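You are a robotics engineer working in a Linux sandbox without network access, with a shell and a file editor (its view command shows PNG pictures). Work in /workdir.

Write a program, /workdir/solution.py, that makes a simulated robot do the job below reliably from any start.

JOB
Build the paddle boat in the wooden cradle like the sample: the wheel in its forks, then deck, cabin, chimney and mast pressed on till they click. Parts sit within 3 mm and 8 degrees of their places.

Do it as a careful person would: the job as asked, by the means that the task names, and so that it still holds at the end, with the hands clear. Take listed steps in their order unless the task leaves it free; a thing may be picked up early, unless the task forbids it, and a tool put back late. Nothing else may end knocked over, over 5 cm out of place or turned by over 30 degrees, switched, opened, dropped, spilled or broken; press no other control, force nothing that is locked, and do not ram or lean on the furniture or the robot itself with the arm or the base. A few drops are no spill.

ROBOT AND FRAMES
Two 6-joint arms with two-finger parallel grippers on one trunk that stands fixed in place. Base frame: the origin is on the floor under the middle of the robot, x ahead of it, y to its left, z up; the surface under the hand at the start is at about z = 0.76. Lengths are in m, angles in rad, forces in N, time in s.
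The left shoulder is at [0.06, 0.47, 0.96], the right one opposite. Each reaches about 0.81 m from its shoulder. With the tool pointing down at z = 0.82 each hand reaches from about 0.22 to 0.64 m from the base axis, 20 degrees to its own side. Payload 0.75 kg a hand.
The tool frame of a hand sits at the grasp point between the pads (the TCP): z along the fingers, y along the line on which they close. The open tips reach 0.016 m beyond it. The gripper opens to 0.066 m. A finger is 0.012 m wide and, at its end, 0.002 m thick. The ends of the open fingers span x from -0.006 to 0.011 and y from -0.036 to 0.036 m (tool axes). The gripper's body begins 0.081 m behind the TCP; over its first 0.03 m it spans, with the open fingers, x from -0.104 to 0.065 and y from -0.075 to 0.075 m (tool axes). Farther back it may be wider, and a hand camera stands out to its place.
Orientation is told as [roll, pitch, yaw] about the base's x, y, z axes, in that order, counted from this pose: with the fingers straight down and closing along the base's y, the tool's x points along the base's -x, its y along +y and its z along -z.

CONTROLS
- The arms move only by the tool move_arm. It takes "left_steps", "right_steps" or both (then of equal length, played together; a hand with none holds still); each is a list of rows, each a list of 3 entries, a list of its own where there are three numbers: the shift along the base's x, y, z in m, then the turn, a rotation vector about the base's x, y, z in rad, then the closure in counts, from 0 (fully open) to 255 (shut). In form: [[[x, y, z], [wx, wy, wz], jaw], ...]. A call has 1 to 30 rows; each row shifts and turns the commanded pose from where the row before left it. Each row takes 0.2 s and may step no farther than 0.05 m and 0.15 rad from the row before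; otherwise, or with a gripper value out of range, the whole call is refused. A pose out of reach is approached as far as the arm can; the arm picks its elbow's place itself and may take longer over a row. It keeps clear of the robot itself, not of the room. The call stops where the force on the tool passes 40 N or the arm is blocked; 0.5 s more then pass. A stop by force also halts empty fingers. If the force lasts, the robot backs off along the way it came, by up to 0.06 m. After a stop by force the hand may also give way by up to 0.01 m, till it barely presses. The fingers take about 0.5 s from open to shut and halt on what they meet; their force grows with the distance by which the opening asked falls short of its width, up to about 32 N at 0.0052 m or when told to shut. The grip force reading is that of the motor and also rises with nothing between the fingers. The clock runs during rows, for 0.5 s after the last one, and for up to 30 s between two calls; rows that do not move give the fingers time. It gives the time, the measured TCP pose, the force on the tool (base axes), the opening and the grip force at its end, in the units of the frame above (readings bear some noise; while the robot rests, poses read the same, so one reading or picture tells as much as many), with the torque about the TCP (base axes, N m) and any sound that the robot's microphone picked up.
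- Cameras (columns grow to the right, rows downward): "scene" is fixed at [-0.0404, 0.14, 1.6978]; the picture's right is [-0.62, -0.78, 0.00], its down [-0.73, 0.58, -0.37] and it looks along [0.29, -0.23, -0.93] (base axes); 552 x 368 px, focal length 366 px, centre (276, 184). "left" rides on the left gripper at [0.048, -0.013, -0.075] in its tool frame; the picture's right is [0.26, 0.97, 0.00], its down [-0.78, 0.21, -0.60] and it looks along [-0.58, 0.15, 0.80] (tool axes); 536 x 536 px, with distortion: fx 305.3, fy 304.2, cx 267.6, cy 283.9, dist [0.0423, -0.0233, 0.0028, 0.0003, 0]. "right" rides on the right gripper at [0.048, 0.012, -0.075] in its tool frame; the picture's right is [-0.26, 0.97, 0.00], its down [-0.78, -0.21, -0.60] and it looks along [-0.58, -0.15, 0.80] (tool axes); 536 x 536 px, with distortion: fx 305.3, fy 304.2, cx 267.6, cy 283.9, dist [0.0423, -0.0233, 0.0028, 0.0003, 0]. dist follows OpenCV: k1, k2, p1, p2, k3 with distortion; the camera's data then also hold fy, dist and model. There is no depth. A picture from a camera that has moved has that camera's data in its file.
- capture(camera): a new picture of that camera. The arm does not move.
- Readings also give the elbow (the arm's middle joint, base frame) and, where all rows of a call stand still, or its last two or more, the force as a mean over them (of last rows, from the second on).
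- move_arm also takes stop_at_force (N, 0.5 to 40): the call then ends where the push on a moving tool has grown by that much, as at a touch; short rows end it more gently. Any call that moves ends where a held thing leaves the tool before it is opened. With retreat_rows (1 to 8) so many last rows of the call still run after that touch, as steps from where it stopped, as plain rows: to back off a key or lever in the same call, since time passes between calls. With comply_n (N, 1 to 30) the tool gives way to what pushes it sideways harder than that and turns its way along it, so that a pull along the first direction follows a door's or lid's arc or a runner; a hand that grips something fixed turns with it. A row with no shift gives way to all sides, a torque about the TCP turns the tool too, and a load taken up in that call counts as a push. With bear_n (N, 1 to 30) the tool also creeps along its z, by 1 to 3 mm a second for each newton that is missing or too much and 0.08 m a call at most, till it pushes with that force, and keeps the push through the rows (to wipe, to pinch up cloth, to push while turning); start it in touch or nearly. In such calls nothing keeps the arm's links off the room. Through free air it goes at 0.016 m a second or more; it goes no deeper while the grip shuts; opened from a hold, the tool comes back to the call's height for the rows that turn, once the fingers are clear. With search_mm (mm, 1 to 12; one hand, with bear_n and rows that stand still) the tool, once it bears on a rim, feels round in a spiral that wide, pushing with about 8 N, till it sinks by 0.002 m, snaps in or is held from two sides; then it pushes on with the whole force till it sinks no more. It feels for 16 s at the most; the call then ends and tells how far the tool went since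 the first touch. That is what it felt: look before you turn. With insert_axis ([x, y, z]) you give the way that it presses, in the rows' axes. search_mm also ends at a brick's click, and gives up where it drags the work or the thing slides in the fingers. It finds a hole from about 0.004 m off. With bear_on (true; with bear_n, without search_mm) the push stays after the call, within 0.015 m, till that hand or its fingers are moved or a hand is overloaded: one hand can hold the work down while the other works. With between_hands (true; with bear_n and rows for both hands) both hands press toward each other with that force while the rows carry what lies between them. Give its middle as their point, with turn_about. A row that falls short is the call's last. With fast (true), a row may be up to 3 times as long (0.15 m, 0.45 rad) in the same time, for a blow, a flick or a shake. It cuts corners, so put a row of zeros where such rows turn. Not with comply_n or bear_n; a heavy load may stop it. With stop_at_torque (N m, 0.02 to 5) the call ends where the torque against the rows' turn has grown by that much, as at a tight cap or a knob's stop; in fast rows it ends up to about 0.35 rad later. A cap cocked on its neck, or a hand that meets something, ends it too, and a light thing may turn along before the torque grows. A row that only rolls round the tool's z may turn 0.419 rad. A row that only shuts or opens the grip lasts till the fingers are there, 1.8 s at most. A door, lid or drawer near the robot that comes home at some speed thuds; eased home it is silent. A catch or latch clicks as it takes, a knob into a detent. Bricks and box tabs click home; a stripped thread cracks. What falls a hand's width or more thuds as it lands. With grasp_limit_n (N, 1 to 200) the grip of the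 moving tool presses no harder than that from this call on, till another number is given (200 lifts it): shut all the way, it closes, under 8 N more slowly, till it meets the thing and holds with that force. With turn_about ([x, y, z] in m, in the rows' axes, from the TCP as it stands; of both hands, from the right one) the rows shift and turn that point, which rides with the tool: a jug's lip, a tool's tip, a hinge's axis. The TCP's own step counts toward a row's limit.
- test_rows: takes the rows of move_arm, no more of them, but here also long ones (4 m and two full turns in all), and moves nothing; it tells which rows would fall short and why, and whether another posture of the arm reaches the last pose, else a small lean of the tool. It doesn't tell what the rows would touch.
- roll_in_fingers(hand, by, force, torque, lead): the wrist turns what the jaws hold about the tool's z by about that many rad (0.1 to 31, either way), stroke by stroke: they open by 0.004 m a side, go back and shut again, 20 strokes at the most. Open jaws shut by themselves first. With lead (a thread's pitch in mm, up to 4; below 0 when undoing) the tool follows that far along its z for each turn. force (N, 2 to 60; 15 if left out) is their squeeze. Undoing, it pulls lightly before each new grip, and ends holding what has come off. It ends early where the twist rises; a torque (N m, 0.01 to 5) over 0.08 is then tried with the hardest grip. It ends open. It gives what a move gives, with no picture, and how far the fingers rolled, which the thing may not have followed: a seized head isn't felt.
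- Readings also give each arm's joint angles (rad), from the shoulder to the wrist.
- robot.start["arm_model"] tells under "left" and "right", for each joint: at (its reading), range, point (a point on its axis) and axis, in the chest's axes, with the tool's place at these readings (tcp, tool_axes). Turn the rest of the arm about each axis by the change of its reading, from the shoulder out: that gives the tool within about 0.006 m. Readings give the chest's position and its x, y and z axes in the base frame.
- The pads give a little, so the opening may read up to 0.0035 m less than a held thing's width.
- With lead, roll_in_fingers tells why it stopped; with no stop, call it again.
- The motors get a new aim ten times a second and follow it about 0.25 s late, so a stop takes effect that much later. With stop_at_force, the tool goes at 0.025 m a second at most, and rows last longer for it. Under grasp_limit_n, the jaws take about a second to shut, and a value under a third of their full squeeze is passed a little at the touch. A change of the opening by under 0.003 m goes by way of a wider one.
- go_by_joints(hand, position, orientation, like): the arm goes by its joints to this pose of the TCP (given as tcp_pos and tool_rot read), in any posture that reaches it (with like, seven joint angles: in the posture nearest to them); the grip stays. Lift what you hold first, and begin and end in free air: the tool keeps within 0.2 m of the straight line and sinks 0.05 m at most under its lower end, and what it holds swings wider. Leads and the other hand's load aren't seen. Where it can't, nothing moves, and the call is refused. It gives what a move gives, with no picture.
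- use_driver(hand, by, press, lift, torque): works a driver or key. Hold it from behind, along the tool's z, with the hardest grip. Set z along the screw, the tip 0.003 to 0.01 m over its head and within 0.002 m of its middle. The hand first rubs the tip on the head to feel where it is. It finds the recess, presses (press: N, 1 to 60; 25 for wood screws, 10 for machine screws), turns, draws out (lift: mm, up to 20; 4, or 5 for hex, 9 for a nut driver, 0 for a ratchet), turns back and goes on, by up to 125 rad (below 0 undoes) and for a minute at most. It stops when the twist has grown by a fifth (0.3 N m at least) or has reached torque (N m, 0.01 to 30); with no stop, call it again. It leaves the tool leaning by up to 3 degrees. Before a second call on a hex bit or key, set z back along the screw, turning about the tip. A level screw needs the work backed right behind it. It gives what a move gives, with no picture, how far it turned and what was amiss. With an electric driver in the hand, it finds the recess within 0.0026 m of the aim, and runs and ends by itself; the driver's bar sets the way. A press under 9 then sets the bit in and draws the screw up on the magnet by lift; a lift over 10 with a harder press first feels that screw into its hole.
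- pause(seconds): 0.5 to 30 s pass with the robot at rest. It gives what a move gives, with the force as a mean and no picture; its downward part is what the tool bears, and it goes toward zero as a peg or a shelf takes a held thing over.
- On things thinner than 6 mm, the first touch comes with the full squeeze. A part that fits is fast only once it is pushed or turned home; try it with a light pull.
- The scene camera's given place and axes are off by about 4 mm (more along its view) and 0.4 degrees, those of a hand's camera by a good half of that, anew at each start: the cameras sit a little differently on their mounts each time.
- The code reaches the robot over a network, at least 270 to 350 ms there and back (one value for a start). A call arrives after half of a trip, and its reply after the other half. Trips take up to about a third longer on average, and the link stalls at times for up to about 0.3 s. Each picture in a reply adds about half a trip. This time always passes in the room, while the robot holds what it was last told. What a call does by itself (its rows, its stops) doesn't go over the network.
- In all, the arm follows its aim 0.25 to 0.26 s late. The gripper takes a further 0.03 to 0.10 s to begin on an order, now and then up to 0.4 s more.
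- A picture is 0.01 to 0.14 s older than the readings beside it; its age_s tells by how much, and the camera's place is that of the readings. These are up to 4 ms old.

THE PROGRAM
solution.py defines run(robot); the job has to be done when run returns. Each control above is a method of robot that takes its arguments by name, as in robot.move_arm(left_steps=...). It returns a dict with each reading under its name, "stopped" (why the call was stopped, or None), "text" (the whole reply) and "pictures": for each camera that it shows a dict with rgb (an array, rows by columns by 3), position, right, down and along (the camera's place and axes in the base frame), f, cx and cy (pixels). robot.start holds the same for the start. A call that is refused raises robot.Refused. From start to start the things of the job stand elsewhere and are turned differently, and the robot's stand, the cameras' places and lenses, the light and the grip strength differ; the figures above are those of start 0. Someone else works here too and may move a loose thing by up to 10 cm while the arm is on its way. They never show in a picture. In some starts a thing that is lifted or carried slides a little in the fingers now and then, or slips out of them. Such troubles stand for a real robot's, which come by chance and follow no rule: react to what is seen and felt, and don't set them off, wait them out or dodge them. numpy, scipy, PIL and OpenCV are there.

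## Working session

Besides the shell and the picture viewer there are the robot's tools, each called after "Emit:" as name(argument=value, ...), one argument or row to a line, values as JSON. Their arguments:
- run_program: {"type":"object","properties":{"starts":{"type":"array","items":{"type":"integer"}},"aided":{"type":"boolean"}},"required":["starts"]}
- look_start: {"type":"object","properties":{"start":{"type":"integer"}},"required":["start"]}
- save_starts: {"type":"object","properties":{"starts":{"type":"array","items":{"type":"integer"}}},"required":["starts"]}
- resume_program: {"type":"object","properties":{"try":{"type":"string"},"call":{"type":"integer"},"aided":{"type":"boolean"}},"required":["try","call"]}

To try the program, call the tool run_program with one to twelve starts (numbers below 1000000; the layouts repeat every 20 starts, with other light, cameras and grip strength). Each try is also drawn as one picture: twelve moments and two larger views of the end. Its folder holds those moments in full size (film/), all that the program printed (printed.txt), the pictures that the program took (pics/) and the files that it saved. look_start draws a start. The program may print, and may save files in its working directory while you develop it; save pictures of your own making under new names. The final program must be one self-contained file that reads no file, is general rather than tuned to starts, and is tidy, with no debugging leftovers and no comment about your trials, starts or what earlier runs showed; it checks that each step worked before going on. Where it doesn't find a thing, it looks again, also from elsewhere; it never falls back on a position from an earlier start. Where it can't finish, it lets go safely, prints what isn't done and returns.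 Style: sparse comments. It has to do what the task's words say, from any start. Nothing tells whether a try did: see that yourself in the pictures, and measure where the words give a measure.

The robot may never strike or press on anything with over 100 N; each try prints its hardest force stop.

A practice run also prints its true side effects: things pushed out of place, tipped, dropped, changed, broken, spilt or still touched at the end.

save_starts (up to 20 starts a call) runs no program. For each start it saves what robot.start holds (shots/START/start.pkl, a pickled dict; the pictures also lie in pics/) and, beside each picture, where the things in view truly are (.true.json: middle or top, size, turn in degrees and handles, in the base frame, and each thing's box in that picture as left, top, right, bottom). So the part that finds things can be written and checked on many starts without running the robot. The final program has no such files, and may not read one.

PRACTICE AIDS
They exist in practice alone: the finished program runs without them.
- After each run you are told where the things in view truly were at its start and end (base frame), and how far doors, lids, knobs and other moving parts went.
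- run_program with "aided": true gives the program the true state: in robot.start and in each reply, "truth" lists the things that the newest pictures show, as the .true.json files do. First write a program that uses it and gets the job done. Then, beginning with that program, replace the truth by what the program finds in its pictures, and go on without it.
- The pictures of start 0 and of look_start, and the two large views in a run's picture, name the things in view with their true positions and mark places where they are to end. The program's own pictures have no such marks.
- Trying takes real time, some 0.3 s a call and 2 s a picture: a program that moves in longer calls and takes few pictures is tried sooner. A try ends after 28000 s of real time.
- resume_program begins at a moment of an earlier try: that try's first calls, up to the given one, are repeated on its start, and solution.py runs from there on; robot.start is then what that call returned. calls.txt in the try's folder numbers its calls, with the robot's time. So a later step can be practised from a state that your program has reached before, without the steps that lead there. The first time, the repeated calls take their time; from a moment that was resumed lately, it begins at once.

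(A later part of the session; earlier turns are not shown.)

Emit:
run_program(
  starts=[6100,6101,6102,6103,6104,6105,6106,6107,6108,6109],
)

```text
start 6100: the program ran to its end; ended at 1325 s after 536 calls; force stops 0; side effects: none; picture: runs/055_start6100/film.png
truly, at the start (base frame, m): red hull middle [0.299, 0.206, 0.774], turned 160.0 degrees; green paddle wheel middle [0.333, 0.11, 0.779], turned -103.0 degrees; yellow deck middle [0.279, -0.256, 0.766], turned -104.0 degrees; blue cabin middle [0.375, -0.176, 0.778], turned -107.0 degrees; orange chimney middle [0.363, -0.305, 0.782], turned 139.0 degrees; purple mast middle [0.349, -0.118, 0.774], turned 103.0 degrees; glued sample boat middle [0.452, 0.026, 0.817], turned -90.0 degrees; marker pen middle [0.505, 0.05, 0.769], turned -78.0 degrees; kitchen scale tare button middle [0.469, -0.305, 0.779], slid to -0.0 (shut 0.0, open 0.002); olive towel middle [0.645, 0.149, 0.781]; kitchen scale middle [0.555, -0.25, 0.769], turned -90.0 degrees; sealer timer middle [0.677, -0.167, 0.79], turned to -51.4 degrees (shut -120.0, open 120.0)
truly, at the end (base frame, m): red hull middle [0.326, -0.035, 0.784], turned -90.0 degrees; green paddle wheel middle [0.325, 0.028, 0.791], turned -90.0 degrees; yellow deck middle [0.326, -0.035, 0.798], turned -90.0 degrees; blue cabin middle [0.326, -0.046, 0.816], turned -90.0 degrees; orange chimney middle [0.325, -0.01, 0.82], turned 124.0 degrees; purple mast middle [0.326, -0.074, 0.831], turned 92.0 degrees; kitchen scale tare button middle [0.469, -0.305, 0.779], slid to -0.0 (shut 0.0, open 0.002); kitchen scale middle [0.555, -0.25, 0.769], turned -90.0 degrees
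truly, parts that move: kitchen scale tare button slides from 0 (shut) to 2 (open) mm: -0 at the start, -0 to -0 on the way, -0 at the end; sealer timer turns from -120 (shut) to 120 (open) degrees: -51.4 at the start, -51.4 to -51.4 on the way, -51.4 at the end; sealer arm turns from -20 (shut) to 0 (open) degrees: -20 at the start, -20 to -20 on the way, -20 at the end
(injected) something keeps the fingers from the hull
(injected) the hull is not in the fingers as it was
(injected) something keeps the fingers from the cabin
(injected) something keeps the fingers from the cabin
(injected) something keeps the fingers from the mast
(injected) something keeps the fingers from the mast
(injected) something keeps the fingers from the mast
(injected) something keeps the fingers from the mast
(injected) something keeps the fingers from the mast
The boat is built.
calls 536 pictures 176 real 1367 cpu 229

start 6101: the program ran to its end; ended at 839 s after 334 calls; force stops 0; side effects: none; picture: runs/055_start6101/film.png
truly, at the start (base frame, m): red hull middle [0.393, 0.327, 0.774], turned -9.0 degrees; green paddle wheel middle [0.471, 0.204, 0.779], turned -105.0 degrees; yellow deck middle [0.415, -0.221, 0.766], turned 169.0 degrees; blue cabin middle [0.471, -0.088, 0.778], turned -14.0 degrees; orange chimney middle [0.582, -0.024, 0.782], turned -106.0 degrees; purple mast middle [0.438, 0.009, 0.774], turned -126.0 degrees; glued sample boat middle [0.552, 0.126, 0.817], turned -90.0 degrees; marker pen middle [0.605, 0.15, 0.769], turned -78.0 degrees; kitchen scale tare button middle [0.569, -0.205, 0.779], slid to -0.0 (shut 0.0, open 0.002)
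truly, at the end (base frame, m): red hull middle [0.425, 0.065, 0.784], turned -91.0 degrees; green paddle wheel middle [0.424, 0.128, 0.791], turned -91.0 degrees; yellow deck middle [0.425, 0.065, 0.798], turned -90.0 degrees; blue cabin middle [0.425, 0.054, 0.816], turned 90.0 degrees; orange chimney middle [0.425, 0.09, 0.82], turned -168.0 degrees; purple mast middle [0.415, 0.014, 0.831], turned -167.0 degrees; kitchen scale tare button middle [0.569, -0.205, 0.779], slid to -0.0 (shut 0.0, open 0.002); glued sample boat middle [0.552, 0.126, 0.817], turned -90.0 degrees
truly, parts that move: kitchen scale tare button slides from 0 (shut) to 2 (open) mm: -0 at the start, -0 to -0 on the way, -0 at the end; sealer timer turns from -120 (shut) to 120 (open) degrees: -51.4 at the start, -51.4 to -51.4 on the way, -51.4 at the end; sealer arm turns from -20 (shut) to 0 (open) degrees: -20 at the start, -20 to -20 on the way, -20 at the end
(injected) something keeps the fingers from the chimney
(injected) something keeps the fingers from the chimney
The boat is built.
calls 334 pictures 109 real 960 cpu 160

start 6102: the program ran to its end; ended at 597 s after 266 calls; force stops 0; side effects: none; picture: runs/055_start6102/film.png
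truly, at the start (base frame, m): red hull middle [0.36, 0.297, 0.774], turned -84.0 degrees; green paddle wheel middle [0.457, 0.207, 0.779], turned -70.0 degrees; yellow deck middle [0.34, -0.164, 0.766], turned -93.0 degrees; blue cabin middle [0.435, -0.24, 0.778], turned 68.0 degrees; orange chimney middle [0.424, -0.074, 0.782], turned -146.0 degrees; purple mast middle [0.436, -0.153, 0.764], turned -70.0 degrees; glued sample boat middle [0.552, 0.126, 0.817], turned -90.0 degrees; kitchen scale tare button middle [0.569, -0.205, 0.779], slid to -0.0 (shut 0.0, open 0.002); marker pen middle [0.605, 0.15, 0.769], turned -78.0 degrees; kitchen scale middle [0.655, -0.15, 0.769], turned -90.0 degrees
truly, at the end (base frame, m): red hull middle [0.425, 0.064, 0.784], turned -89.0 degrees; green paddle wheel middle [0.424, 0.127, 0.791], turned -89.0 degrees; yellow deck middle [0.425, 0.064, 0.798], turned -89.0 degrees; blue cabin middle [0.425, 0.054, 0.816], turned 91.0 degrees; orange chimney middle [0.424, 0.09, 0.82], turned -171.0 degrees; purple mast middle [0.425, 0.026, 0.831], turned 91.0 degrees; kitchen scale tare button middle [0.569, -0.205, 0.779], slid to -0.0 (shut 0.0, open 0.002); glued sample boat middle [0.552, 0.126, 0.817], turned -90.0 degrees
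truly, parts that move: kitchen scale tare button slides from 0 (shut) to 2 (open) mm: -0 at the start, -0 to -0 on the way, -0 at the end; sealer timer turns from -120 (shut) to 120 (open) degrees: -51.4 at the start, -51.4 to -51.4 on the way, -51.4 at the end
The boat is built.
calls 266 pictures 91 real 677 cpu 80

start 6103: the program ran to its end; ended at 1109 s after 459 calls; force stops 0; side effects: none; picture: runs/055_start6103/film.png
truly, at the start (base frame, m): red hull middle [0.369, 0.31, 0.774], turned 168.0 degrees; green paddle wheel middle [0.32, 0.146, 0.779], turned -71.0 degrees; yellow deck middle [0.285, -0.199, 0.766], turned -90.0 degrees; blue cabin middle [0.399, -0.274, 0.778], turned 35.0 degrees; orange chimney middle [0.369, 0.055, 0.792], turned -83.0 degrees; purple mast middle [0.428, -0.016, 0.77], turned 0.0 degrees; glued sample boat middle [0.502, 0.076, 0.817], turned -90.0 degrees; marker pen middle [0.555, 0.1, 0.769], turned -78.0 degrees; olive towel middle [0.695, 0.2, 0.781]; kitchen scale tare button middle [0.519, -0.255, 0.779], slid to -0.0 (shut 0.0, open 0.002)
truly, at the end (base frame, m): red hull middle [0.375, 0.013, 0.784], turned -90.0 degrees; green paddle wheel middle [0.373, 0.076, 0.791], turned -90.0 degrees; yellow deck middle [0.375, 0.013, 0.798], turned -90.0 degrees; blue cabin middle [0.375, 0.003, 0.816], turned 90.0 degrees; orange chimney middle [0.375, 0.039, 0.82], turned 133.0 degrees; purple mast middle [0.375, -0.025, 0.831], turned 88.0 degrees; kitchen scale tare button middle [0.519, -0.255, 0.779], slid to -0.0 (shut 0.0, open 0.002); kitchen scale middle [0.605, -0.2, 0.769], turned -90.0 degrees; glued sample boat middle [0.502, 0.076, 0.817], turned -90.0 degrees
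truly, parts that move: kitchen scale tare button slides from 0 (shut) to 2 (open) mm: -0 at the start, -0 to -0 on the way, -0 at the end; sealer timer turns from -120 (shut) to 120 (open) degrees: -51.4 at the start, -51.4 to -51.4 on the way, -51.4 at the end; sealer arm turns from -20 (shut) to 0 (open) degrees: -20 at the start, -20 to -20 on the way, -20 at the end
the hull is not where it was
(injected) something keeps the fingers from the chimney
(injected) something keeps the fingers from the chimney
(injected) something keeps the fingers from the chimney
(injected) something keeps the fingers from the chimney
(injected) something keeps the fingers from the chimney
(injected) the chimney is not in the fingers as it was
The boat is built.
calls 459 pictures 156 real 1192 cpu 184

start 6104: the program ran to its end; ended at 1192 s after 512 calls; force stops 0; side effects: none; picture: runs/055_start6104/film.png
truly, at the start (base frame, m): red hull middle [0.337, 0.387, 0.774], turned -60.0 degrees; green paddle wheel middle [0.423, 0.248, 0.779], turned -90.0 degrees; yellow deck middle [0.372, -0.047, 0.766], turned 23.0 degrees; blue cabin middle [0.478, 0.054, 0.778], turned 74.0 degrees; orange chimney middle [0.309, -0.148, 0.782], turned -84.0 degrees; purple mast middle [0.376, 0.074, 0.774], turned -41.0 degrees; kitchen scale tare button middle [0.519, -0.155, 0.779], slid to -0.0 (shut 0.0, open 0.002); glued sample boat middle [0.502, 0.176, 0.817], turned -90.0 degrees; kitchen scale middle [0.605, -0.1, 0.769], turned -90.0 degrees; marker pen middle [0.555, 0.2, 0.769], turned -78.0 degrees; sealer timer middle [0.727, -0.016, 0.79], turned to -51.4 degrees (shut -120.0, open 120.0)
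truly, at the end (base frame, m): red hull middle [0.375, 0.115, 0.784], turned -90.0 degrees; green paddle wheel middle [0.373, 0.178, 0.791], turned -90.0 degrees; yellow deck middle [0.375, 0.115, 0.798], turned -90.0 degrees; blue cabin middle [0.375, 0.104, 0.816], turned 90.0 degrees; orange chimney middle [0.374, 0.14, 0.82], turned -98.0 degrees; purple mast middle [0.375, 0.076, 0.831], turned 90.0 degrees; glued sample boat middle [0.502, 0.176, 0.817], turned -90.0 degrees; kitchen scale tare button middle [0.519, -0.155, 0.779], slid to -0.0 (shut 0.0, open 0.002); marker pen middle [0.555, 0.2, 0.769], turned -78.0 degrees
truly, parts that move: kitchen scale tare button slides from 0 (shut) to 2 (open) mm: -0 at the start, -0 to -0 on the way, -0 at the end; sealer timer turns from -120 (shut) to 120 (open) degrees: -51.4 at the start, -51.4 to -51.4 on the way, -51.4 at the end; tool cupboard door turns from 0 (shut) to 108 (open) degrees: 0 at the start, 0 to 0 on the way, 0 at the end; top stock drawer slides from 0 (shut) to 475 (open) mm: 0 at the start, 0 to 0 on the way, 0 at the end; second stock drawer slides from 0 (shut) to 475 (open) mm: 0 at the start, 0 to 0 on the way, 0 at the end; sealer arm turns from -20 (shut) to 0 (open) degrees: -20 at the start, -20 to -20 on the way, -20 at the end
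the hull is not where it was
the arm was stopped: stopped in row 4 (right hand): the held thing left the tool; the commanded pose is now the measured one
(injected) the deck is not in the fingers as it was
(injected) the deck is not in the fingers as it was
(injected) something keeps the fingers from the cabin
(injected) something keeps the fingers from the mast
(injected) the mast is not in the fingers as it was
The boat is built.
calls 512 pictures 160 real 1229 cpu 172

start 6105: the program ran to its end; ended at 985 s after 443 calls; force stops 0; side effects: none; picture: runs/055_start6105/film.png
truly, at the start (base frame, m): red hull middle [0.43, 0.239, 0.774], turned -51.0 degrees; green paddle wheel middle [0.38, 0.11, 0.779], turned -90.0 degrees; yellow deck middle [0.252, -0.272, 0.766], turned -95.0 degrees; blue cabin middle [0.377, -0.337, 0.778], turned 45.0 degrees; orange chimney middle [0.254, 0.033, 0.782], turned 158.0 degrees; purple mast middle [0.359, -0.1, 0.772], turned 36.0 degrees; glued sample boat middle [0.452, 0.026, 0.817], turned -90.0 degrees; marker pen middle [0.505, 0.05, 0.769], turned -78.0 degrees; kitchen scale tare button middle [0.469, -0.305, 0.779], slid to -0.0 (shut 0.0, open 0.002); kitchen scale middle [0.555, -0.25, 0.769], turned -90.0 degrees; olive towel middle [0.645, 0.15, 0.781]; sealer timer middle [0.677, -0.166, 0.79], turned to -51.4 degrees (shut -120.0, open 120.0)
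truly, at the end (base frame, m): red hull middle [0.326, -0.036, 0.784], turned -90.0 degrees; green paddle wheel middle [0.327, 0.027, 0.791], turned -90.0 degrees; yellow deck middle [0.326, -0.036, 0.798], turned -90.0 degrees; blue cabin middle [0.326, -0.046, 0.816], turned 90.0 degrees; orange chimney middle [0.326, -0.01, 0.82], turned 155.0 degrees; purple mast middle [0.326, -0.074, 0.831], turned 89.0 degrees; kitchen scale tare button middle [0.469, -0.305, 0.779], slid to -0.0 (shut 0.0, open 0.002); kitchen scale middle [0.555, -0.25, 0.769], turned -90.0 degrees
truly, parts that move: kitchen scale tare button slides from 0 (shut) to 2 (open) mm: -0 at the start, -0 to -0 on the way, -0 at the end; sealer timer turns from -120 (shut) to 120 (open) degrees: -51.4 at the start, -51.4 to -51.4 on the way, -51.4 at the end; sealer arm turns from -20 (shut) to 0 (open) degrees: -20 at the start, -20 to -20 on the way, -20 at the end
the hull is not where it was
the hull is nowhere to be seen
(injected) the wheel is not in the fingers as it was
The boat is built.
calls 443 pictures 163 real 1060 cpu 137

start 6106: the program ran to its end; ended at 1958 s after 841 calls; force stops 0; side effects: none; picture: runs/055_start6106/film.png
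truly, at the start (base frame, m): red hull middle [0.355, 0.258, 0.774], turned 20.0 degrees; green paddle wheel middle [0.409, 0.104, 0.779], turned -128.0 degrees; yellow deck middle [0.307, -0.251, 0.766], turned -101.0 degrees; blue cabin middle [0.526, -0.115, 0.778], turned -55.0 degrees; orange chimney middle [0.462, -0.193, 0.782], turned 91.0 degrees; purple mast middle [0.405, -0.159, 0.768], turned -19.0 degrees; glued sample boat middle [0.502, 0.026, 0.817], turned -90.0 degrees; kitchen scale tare button middle [0.519, -0.305, 0.779], slid to -0.0 (shut 0.0, open 0.002); marker pen middle [0.555, 0.05, 0.769], turned -78.0 degrees
truly, at the end (base frame, m): red hull middle [0.375, -0.036, 0.784], turned -90.0 degrees; green paddle wheel middle [0.374, 0.027, 0.791], turned -90.0 degrees; yellow deck middle [0.375, -0.036, 0.798], turned -90.0 degrees; blue cabin middle [0.375, -0.047, 0.816], turned -91.0 degrees; orange chimney middle [0.375, -0.011, 0.82], turned 155.0 degrees; purple mast middle [0.375, -0.075, 0.831], turned 86.0 degrees; kitchen scale tare button middle [0.519, -0.305, 0.779], slid to -0.0 (shut 0.0, open 0.002); kitchen scale middle [0.605, -0.25, 0.769], turned -90.0 degrees
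truly, parts that move: kitchen scale tare button slides from 0 (shut) to 2 (open) mm: -0 at the start, -0 to -0 on the way, -0 at the end; sealer timer turns from -120 (shut) to 120 (open) degrees: -51.4 at the start, -51.4 to -51.4 on the way, -51.4 at the end; sealer arm turns from -20 (shut) to 0 (open) degrees: -20 at the start, -20 to -20 on the way, -20 at the end
the deck is not where it was
(injected) the chimney is not in the fingers as it was
the mast is not in the fingers as it was
the mast's flag does not point aft
(injected) something keeps the fingers from the mast
(injected) something keeps the fingers from the mast
(injected) something keeps the fingers from the mast
(injected) something keeps the fingers from the mast
(injected) something keeps the fingers from the mast
(injected) something keeps the fingers from the mast
(injected) something keeps the fingers from the mast
the mast's flag does not point aft
the mast's flag does not point aft
the mast's flag does not point aft
(injected) something keeps the fingers from the mast
the mast's flag does not point aft
the mast's flag does not point aft
The boat is built.
calls 841 pictures 272 real 1904 cpu 347

start 6107: the program ran to its end; ended at 1071 s after 451 calls; force stops 0; side effects: none; picture: runs/055_start6107/film.png
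truly, at the start (base frame, m): red hull middle [0.475, 0.382, 0.774], turned 8.0 degrees; green paddle wheel middle [0.342, 0.257, 0.779], turned -90.0 degrees; yellow deck middle [0.327, -0.102, 0.766], turned -95.0 degrees; blue cabin middle [0.441, 0.058, 0.778], turned 80.0 degrees; orange chimney middle [0.43, -0.008, 0.782], turned -51.0 degrees; purple mast middle [0.432, -0.181, 0.764], turned -58.0 degrees; kitchen scale tare button middle [0.519, -0.155, 0.779], slid to -0.0 (shut 0.0, open 0.002); glued sample boat middle [0.502, 0.176, 0.817], turned -90.0 degrees; kitchen scale middle [0.605, -0.1, 0.769], turned -90.0 degrees; marker pen middle [0.555, 0.2, 0.769], turned -78.0 degrees; olive towel middle [0.695, 0.299, 0.781]
truly, at the end (base frame, m): red hull middle [0.375, 0.114, 0.784], turned -90.0 degrees; green paddle wheel middle [0.376, 0.177, 0.791], turned -90.0 degrees; yellow deck middle [0.375, 0.114, 0.798], turned -90.0 degrees; blue cabin middle [0.375, 0.103, 0.816], turned 90.0 degrees; orange chimney middle [0.375, 0.139, 0.82], turned -104.0 degrees; purple mast middle [0.375, 0.075, 0.831], turned 91.0 degrees; glued sample boat middle [0.502, 0.176, 0.817], turned -90.0 degrees; kitchen scale tare button middle [0.519, -0.155, 0.779], slid to -0.0 (shut 0.0, open 0.002); marker pen middle [0.555, 0.2, 0.769], turned -78.0 degrees
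truly, parts that move: kitchen scale tare button slides from 0 (shut) to 2 (open) mm: -0 at the start, -0 to -0 on the way, -0 at the end; sealer timer turns from -120 (shut) to 120 (open) degrees: -51.4 at the start, -51.4 to -51.4 on the way, -51.4 at the end; sealer arm turns from -20 (shut) to 0 (open) degrees: -20 at the start, -20 to -20 on the way, -20 at the end
(injected) something keeps the fingers from the hull
(injected) something keeps the fingers from the wheel
(injected) something keeps the fingers from the deck
(injected) something keeps the fingers from the deck
(injected) something keeps the fingers from the deck
The boat is built.
calls 451 pictures 149 real 1102 cpu 149

start 6108: the program ran to its end; ended at 1096 s after 463 calls; force stops 0; side effects: none; picture: runs/055_start6108/film.png
truly, at the start (base frame, m): red hull middle [0.462, 0.225, 0.774], turned -179.0 degrees; green paddle wheel middle [0.377, 0.148, 0.779], turned -85.0 degrees; yellow deck middle [0.259, -0.205, 0.766], turned -93.0 degrees; blue cabin middle [0.403, -0.074, 0.778], turned 151.0 degrees; orange chimney middle [0.46, -0.062, 0.782], turned 66.0 degrees; purple mast middle [0.36, -0.127, 0.764], turned 119.0 degrees; glued sample boat middle [0.452, 0.076, 0.817], turned -90.0 degrees; marker pen middle [0.505, 0.1, 0.769], turned -78.0 degrees; olive towel middle [0.645, 0.199, 0.781]; kitchen scale tare button middle [0.469, -0.255, 0.779], slid to -0.0 (shut 0.0, open 0.002); kitchen scale middle [0.555, -0.2, 0.769], turned -90.0 degrees; power bank middle [0.734, 0.229, 0.768], turned -90.0 degrees; sealer timer middle [0.677, -0.117, 0.79], turned to -51.4 degrees (shut -120.0, open 120.0)
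truly, at the end (base frame, m): red hull middle [0.325, 0.014, 0.784], turned -90.0 degrees; green paddle wheel middle [0.324, 0.078, 0.791], turned -90.0 degrees; yellow deck middle [0.325, 0.014, 0.798], turned -90.0 degrees; blue cabin middle [0.325, 0.004, 0.816], turned -89.0 degrees; orange chimney middle [0.325, 0.04, 0.82], turned 114.0 degrees; purple mast middle [0.325, -0.024, 0.831], turned 91.0 degrees; kitchen scale tare button middle [0.469, -0.255, 0.779], slid to -0.0 (shut 0.0, open 0.002); kitchen scale middle [0.555, -0.2, 0.769], turned -90.0 degrees; glued sample boat middle [0.452, 0.076, 0.817], turned -90.0 degrees; marker pen middle [0.505, 0.1, 0.769], turned -78.0 degrees
truly, parts that move: kitchen scale tare button slides from 0 (shut) to 2 (open) mm: -0 at the start, -0 to -0 on the way, -0 at the end; sealer timer turns from -120 (shut) to 120 (open) degrees: -51.4 at the start, -51.4 to -51.4 on the way, -51.4 at the end; sealer arm turns from -20 (shut) to 0 (open) degrees: -20 at the start, -20 to -20 on the way, -20 at the end
(injected) something keeps the fingers from the mast
(injected) something keeps the fingers from the mast
(injected) something keeps the fingers from the mast
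(injected) something keeps the fingers from the mast
(injected) something keeps the fingers from the mast
(injected) something keeps the fingers from the mast
The boat is built.
calls 463 pictures 151 real 1177 cpu 189

start 6109: the program ran to its end; ended at 3844 s after 1858 calls; force stops 0; side effects: none; picture: runs/055_start6109/film.png
truly, at the start (base frame, m): red hull middle [0.374, 0.258, 0.774], turned 154.0 degrees; green paddle wheel middle [0.353, 0.109, 0.779], turned -86.0 degrees; yellow deck middle [0.265, -0.251, 0.766], turned -90.0 degrees; blue cabin middle [0.391, -0.205, 0.778], turned 46.0 degrees; orange chimney middle [0.342, -0.154, 0.769], turned -140.0 degrees; purple mast middle [0.322, -0.081, 0.774], turned 162.0 degrees; kitchen scale tare button middle [0.469, -0.305, 0.779], slid to -0.0 (shut 0.0, open 0.002); kitchen scale middle [0.555, -0.25, 0.769], turned -90.0 degrees; glued sample boat middle [0.452, 0.026, 0.817], turned -90.0 degrees; marker pen middle [0.505, 0.05, 0.769], turned -78.0 degrees; sealer timer middle [0.677, -0.166, 0.79], turned to -51.4 degrees (shut -120.0, open 120.0); sealer arm middle [0.829, -0.18, 0.898], turned to -20.0 degrees (shut -20.0, open 0.0)
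truly, at the end (base frame, m): red hull middle [0.325, -0.035, 0.784], turned -90.0 degrees; green paddle wheel middle [0.327, 0.028, 0.791], turned -90.0 degrees; yellow deck middle [0.325, -0.035, 0.798], turned -90.0 degrees; blue cabin middle [0.389, -0.198, 0.778], turned 60.0 degrees; orange chimney middle [0.342, -0.154, 0.769], turned -140.0 degrees; purple mast middle [0.41, -0.116, 0.764], turned 115.0 degrees; kitchen scale tare button middle [0.469, -0.305, 0.779], slid to -0.0 (shut 0.0, open 0.002); kitchen scale middle [0.555, -0.25, 0.769], turned -90.0 degrees
truly, parts that move: kitchen scale tare button slides from 0 (shut) to 2 (open) mm: -0 at the start, -0 to -0 on the way, -0 at the end; sealer timer turns from -120 (shut) to 120 (open) degrees: -51.4 at the start, -51.4 to -51.4 on the way, -51.4 at the end; sealer arm turns from -20 (shut) to 0 (open) degrees: -20 at the start, -20 to -20 on the way, -20 at the end
(injected) the mast is not in the fingers as it was
(injected) something keeps the fingers from the cabin
(injected) something keeps the fingers from the cabin
(injected) something keeps the fingers from the cabin
(injected) something keeps the fingers from the cabin
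the cabin is not in the fingers as it was
(injected) the cabin is not in the fingers as it was
Not fitted: cabin, chimney, mast
calls 1858 pictures 533 real 3697 cpu 626
```

```bash
cd /workdir; awk '/chimney sits/{f=1} f' runs/055_start6101/dbg.txt | cut -c1-150; echo; awk '/deck sits/{f=1} f' runs/055_start6109/dbg.txt | grep -v "review\|seat" | head -60 | cut -c1-150
```

```text
[277/92]   chimney sits [ 0.1 -0.1  0.2  0.1  0.1 -2.6] 0.89 snaps 3 pops 0
[282/94] mast right left True 7.0
[289/96]   at grip 0 [ 1.1  1.1  0.9  0.2 -0.1 -0.1]
[294/98]   slid [ 1.6  0.2 -3.5  4.5  0.1  0.4] 0.86
[296/99]   other hand sees [ 3.6 -0.6 -2.7  1.3 -2.6 -2.3] 0.73 91
[296/99]   depth 0.82 [-0.5  2.   2. ]
[298/100]   other hand sees [-0.  -0.5  0.4  0.5  0.6  1.1] 0.72 88
[298/100]   depth 0.82 [-0.   0.1  0.1]
[299/100]   taker at [ 2.4  1.2  2.8 -0.2 -0.6 -0. ]
[304/101]   slid [ 0.5  2.2 -6.  -4.1  2.  -1.9] 0.91
[309/103]   watched [-1.5  0.8 10.9  0.4  1.3  0.3] 0.76
[309/103]   look 19.25
[318/105]   watched [-0.  -0.5  0.2  0.2 -0.4 -0.7] 0.77
[318/105]   look 0.64
[319/105]   down [ 0.1 -1.   4.6] [-2.5, 2.8, 3.8] 4
[320/105]   down [-0.3  0.4  3.5] [6.9, -7.3, -0.2] 8
[321/105]   down [-1.4  3.8  0.9] [7.2, -8.0, 3.4] 12
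[322/105]   heard snap
[322/105]   down [-2.   3.7  0.1] [7.6, -8.8, 4.8] 17
[329/107]   seat [-0.4  0.4  0.1  0.4 -0.1 -0.6] 0.72 732
[329/107]   mast sits [-0.3 -0.3  0.3 -0.4 -0.   0.3] 0.6 snaps 4 pops 0
[333/109]   seat [-1.4 -0.1  0.9  0.1  0.7 -0.3] 0.6 723
[333/109]   review deck 0.72 359
[333/109]   review cabin 0.68 278
[333/109]   review chimney 0.68 265
[333/109]   review mast 0.58 281

[152/50]   deck sits [ 0.  -0.  -0.  -0.2  0.   0. ] 0.91 snaps 1 pops 0
[156/52] cabin right right True 0.1
[163/54]   at grip 0 [ 0.4  0.4  1.  -0.  -0.1 -0.2]
[163/54] ## inject miss cabin
[163/54] !! (injected) something keeps the fingers from the cabin
[172/58] cabin right right True 0.5
[180/60]   at grip 0 [ 1.   1.   0.9 -0.   0.2 -0.3]
[180/60] ## inject miss cabin
[180/60] !! (injected) something keeps the fingers from the cabin
[206/71] cabin right right True 2.3
[213/73]   at grip 0 [ 1.9 -0.1  0.7 -0.2 -0.2 -0. ]
[213/73] ## inject miss cabin
[213/73] !! (injected) something keeps the fingers from the cabin
[228/77]   fingertips on cabin [1.6 0.7 2.6] 7.6
[238/81] cabin right right True 3.4
[246/83]   at grip 0 [-0.6  0.9 -0.1  0.3  0.4 -0.2]
[246/83] ## inject miss cabin
[246/83] !! (injected) something keeps the fingers from the cabin
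[256/87] cabin right 3.5
[263/89]   at grip 0 [ 0.7  1.2  1.3 -0.   0.1 -0.3]
[266/90] !! the cabin is not in the fingers as it was
[297/101] cabin right 1.9
[306/103]   at grip 0 [ 1.   0.3  1.5 -0.1 -0.2 -0.1]
[310/104] ## inject grip cabin
[310/104] !! (injected) the cabin is not in the fingers as it was
[325/108] cabin right 1.9
[332/110]   at grip 0 [-0.1  1.3 -0.6  0.4  0.2 -0.6]
[346/114] cabin right 1.9
[353/116]   at grip 0 [-0.4  0.3 -0.7  0.3  0.1  0.3]
[367/120] cabin right 1.9
[374/122]   at grip 0 [ 0.4 -1.5 -0.3 -0.6  0.2  0.5]
[388/126] cabin right 1.9
[395/128]   at grip 0 [ 1.9  0.6  1.2 -0.1 -0.4  0.3]
[400/130]   slid [-3.3  0.1  0.1 -0.2 -6.4 -0.4] 0.74
[409/132] cabin right 1.9
[416/134]   at grip 0 [-0.2  1.   0.2 -0.   0.1  0. ]
[426/136] ## inject inspect cabin
[426/136]   seeking cabin
[428/137] ## inject inspect cabin
[428/137] ## inject inspect cabin
[428/137]   seeking cabin
[457/151] cabin right 1.9
[464/153]   at grip 0 [-0.7  1.1  0.1  0.4  0.3 -0.3]
[478/157] cabin right 1.9
[486/159]   at grip 0 [ 1.7 -0.7 -1.4  0.3  0.3 -0.4]
[491/161]   slid [-3.3 -0.1  1.7 -0.2 -6.6  0.1] 0.87
[500/163] cabin right 1.9
[507/165]   at grip 0 [ 0.7 -0.9  0.9  0.2  0.   0.3]
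[521/169] cabin right 1.9
[528/171]   at grip 0 [ 0.9  0.4 -1.1 -0.  -0.1  0.5]
[542/175] cabin right 1.9
[550/177]   at grip 0 [ 1.4  0.6  0.3 -0.3 -0.6  0.1]
[564/181] cabin right 1.9
[572/183]   at grip 0 [ 0.9 -0.  -1.  -0.3  0.3 -0.2]
[586/187] cabin right 1.9
[595/189]   at grip 1 [ 0.2 -1.4 -1.5 -0.2 -0.1  0. ]
[609/193] cabin right 1.9
[617/195]   at grip 0 [ 0.8 -0.9  1.3 -0.1  0.3  0.2]
[622/197]   slid [-4.  -0.2  2.5  0.4 -6.7  0. ] 0.87
[631/199] cabin right 1.9
```

```bash
cd /workdir; awk '/chimney sits/{f=1} f' runs/055_start6106/dbg.txt | grep -v "review\|seat" | cut -c1-130 | head -120
```

```text
[268/89]   chimney sits [ 0.1 -0.   0.7  0.2 -0.1  0.1] 0.83 snaps 3 pops 0
[273/91] mast left right True 5.9
[280/93]   at grip 0 [-0.5 -1.1  0.4 -0.3  0.1  0.3]
[286/95]   slid [  0.9   0.5  -0.2 -10.5   1.   -0.4] 0.9
[288/96]   other hand sees [-0.3  1.3  1.   1.3 -0.3 -0.2] 0.92 149
[288/96]   depth 0.88 [ 0.  0. -0.]
[290/97]   other hand sees [-0.9 -0.2  2.3  0.2  0.5  0.2] 0.87 143
[290/97]   depth 0.85 [ 0.5  0.8 -1.3]
[291/97]   taker at [ 0.4  0.   1.7 -0.1 -0.2 -0.1]
[300/100]   watched [ -0.   -0.1   1.4   1.3   0.2 -19. ] 0.89
[300/100]   look 15.94
[309/102]   watched [ -0.2   0.4   0.2  -1.5   0.3 -32.9] 0.89
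[309/102]   look 13.22
[318/104]   watched [ 0.5 -0.  -0.4  0.1 -0.1  0.5] 0.74
[318/104]   look 2.15
[326/106]   watched [-0.3 -0.1 -0.   0.   0.3 -0.1] 0.81
[326/106]   look 2.09
[337/108]   watched [ 0.  -0.  -0.1  0.1 -0.4  0.8] 0.81
[337/108]   look 4.58
[345/108]   down [-0.1 -0.4  2.8] [3.1, 3.0, 5.3] 4
[346/108]   heard snap
[346/108]   down [-1.3 -1.2  1.3] [6.1, 8.6, 2.0] 8
[352/110]   mast sits [ -0.    0.4  -0.   -0.1   0.1 -50.5] 0.84 snaps 4 pops 0
[359/112]   at grip 0 [-0.3  1.7 -0.8 -0.1  0.4 -0.1]
[361/113]   turn 51.87
[363/114]   slid [-0.8  0.3 -0.1  0.  -0.7 28.5] 0.93
[363/114]   turn 30.64
[364/114]   heard pop
[365/115] !! the mast is not in the fingers as it was
[387/124]   seeking mast
[401/130]   fingertips on mast [-0.   0.2  0.9] 5.3
[402/130]   thumb 4 [-0.9 -0.4  0.4] 3.5
[403/130]   thumb 8 [-0.7 -0.3  0. ] 10.3
[404/130]   thumb 12 [-0.6 -0.5  0. ] 10.7
[405/130]   thumb 17 [-1.  -0.8 -0.1] 14.6
[411/131]   fingertips on chimney [1.3 1.7 1.8] 7.0
[412/131]   thumb 4 [1.3 0.5 1.4] 5.1
[413/131]   thumb 8 [1.3 0.5 1.4] 8.9
[414/131]   thumb 12 [1.1 0.3 1.3] 9.6
[415/131]   thumb 17 [1.  0.2 1.2] 11.6
[416/131]   thumb 23 [1.  0.1 1.2] 17.8
[422/132]   fingertips on cabin [ 1.2 -0.   2.6] 4.6
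[423/132]   thumb 4 [ 0.6 -0.1  2.5] 1.2
[424/132]   thumb 8 [ 0.7 -0.   2.4] 5.4
[425/132]   thumb 12 [ 0.7 -0.   2.1] 8.8
[426/132]   thumb 17 [0.7 0.1 2. ] 14.9
[427/132]   thumb 23 [0.6 0.3 1.8] 16.5
[434/133]   heard snap
[434/133]   fingertips on deck [0.7 1.1 2.8] 5.7
[444/135]   at grip 1 [-0.2 -1.9  1.   0.   0.1 -0.2]
[446/136]   slid [ 2.5  0.5 -5.8 -0.5  3.  -1.9] 0.82
[446/136]   turn 32.99
[448/137]   slid [-1.4 -0.4  0.3  0.4  3.1  0.8] 0.76
[448/137]   turn 3.3
[450/138]   turn -2.84
[456/140]   mast sits [  0.    0.4  -0.1   0.8  -0.  -24.1] 0.86 snaps 5 pops 1
[456/140] !! the mast's flag does not point aft
[469/144]   at grip 1 [ 0.9  1.6  0.9  0.2 -0.   0.1]
[469/144] ## inject miss mast
[469/144] !! (injected) something keeps the fingers from the mast
[489/150]   at grip 3 [ 0.7  0.8 -1.3 -0.9  0.7  0.1]
[489/150] ## inject miss mast
[489/150] !! (injected) something keeps the fingers from the mast
[506/157]   seeking mast
[518/162]   at grip 0 [ 0.1  0.2 -0.7 -0.3  0.1 -0.4]
[518/162] ## inject miss mast
[518/162] !! (injected) something keeps the fingers from the mast
[534/168]   at grip 0 [ 1.4  0.3 -0.5 -0.3  0.3 -0.1]
[534/168] ## inject miss mast
[534/168] !! (injected) something keeps the fingers from the mast
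[550/174]   at grip 0 [ 0.7  0.1 -0.4 -0.3 -0.   0. ]
[550/174] ## inject miss mast
[550/174] !! (injected) something keeps the fingers from the mast
[567/181]   seeking mast
[582/186]   at grip 3 [-0.4 -3.   0.9 -0.6  0.3  0. ]
[582/186] ## inject miss mast
[582/186] !! (injected) something keeps the fingers from the mast
[599/192]   at grip 0 [ 1.1  0.3 -0.9 -0.7 -0.1 -0.1]
[599/192] ## inject miss mast
[599/192] !! (injected) something keeps the fingers from the mast
[615/198]   at grip 0 [-0.5  1.1 -0.7 -0.1 -0.  -0.5]
[617/199]   slid [ 2.   0.  -5.8  0.1  2.1 -6.2] 0.75
[617/199]   turn 16.88
[619/200]   slid [-0.6  0.2 -0.   0.6 -0.9 21.3] 0.7
[619/200]   turn 23.51
[621/201]   slid [-1.5  0.6  0.2  0.1 -2.3 17.1] 0.74
[621/201]   turn 19.26
[627/203]   mast sits [-0.2  0.1  0.2  0.4  0.2 23.6] 0.87 snaps 5 pops 1
[627/203] !! the mast's flag does not point aft
[650/212]   at grip 0 [ 0.1  0.8  0.8 -0.3  0.  -0. ]
[652/213]   turn -22.65
[654/214]   slid [ 2.7  0.4 -6.  -0.8  3.2  1.8] 0.69
[654/214]   turn -1.24
[659/216]   mast sits [-0.1 -0.2  0.2 -0.1  0.1 23.7] 0.91 snaps 5 pops 1
[659/216] !! the mast's flag does not point aft
[672/220]   at grip 0 [ 1.   1.1 -0.4 -0.4 -0.1  0.2]
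[674/221]   slid [ 3.   0.6 -6.  -0.3  4.4 -6. ] 0.81
[674/221]   turn -28.27
[676/222]   slid [-0.2 -0.3  0.5  0.9 -5.7  4.9] 0.85
[676/222]   turn 4.47
[678/223]   turn -2.98
[684/225]   mast sits [-0.1 -0.1  0.2 -0.1  0.1  9. ] 0.9 snaps 5 pops 1
[684/225] !! the mast's flag does not point aft
[697/229]   at grip 2 [-1.1  1.3  0.5 -0.1  0.4  0.4]
[697/229] ## inject miss mast
[697/229] !! (injected) something keeps the fingers from the mast
[718/238]   seeking mast
[734/243]   at grip 0 [-0.5 -0.7 -0.4 -0.3  0.5 -0.1]
[736/244]   turn -8.19
[738/245]   slid [ 2.7  0.6 -5.9 -0.2  3.8 -6.7] 0.81
[738/245]   turn -5.93
[740/246]   slid [ 0.1  0.1  0.2  0.4 -4.9  5.2] 0.89
[740/246]   turn 5.42
[746/248]   mast sits [-0.1 -0.2  0.5  0.3  0.   6.9] 0.8 snaps 5 pops 1
[746/248] !! the mast's flag does not point aft
[759/252]   at grip 1 [-0.4 -0.7  0.4 -0.2  0.1  0. ]
[761/253]   turn -7.86
[763/254]   slid [ 2.4  0.3 -5.9  0.1  3.4 -6.6] 0.79
[763/254]   turn -6.68
[765/255]   slid [ 0.4  0.2  0.2  0.2 -4.6  4.7] 0.89
```

```bash
cd /workdir/dev; python st.py 055_start6101 "[95,96,97,98,99,100,101,102,103,104,105,106]" 400 4; cp ../pics/z.png ../pics/z1.png;  python st.py 055_start6106 "[94,95,96,97,98,99,100,101,102,103,108,109,112,113,114,135]" 400 4
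```

```text
(no output)
```

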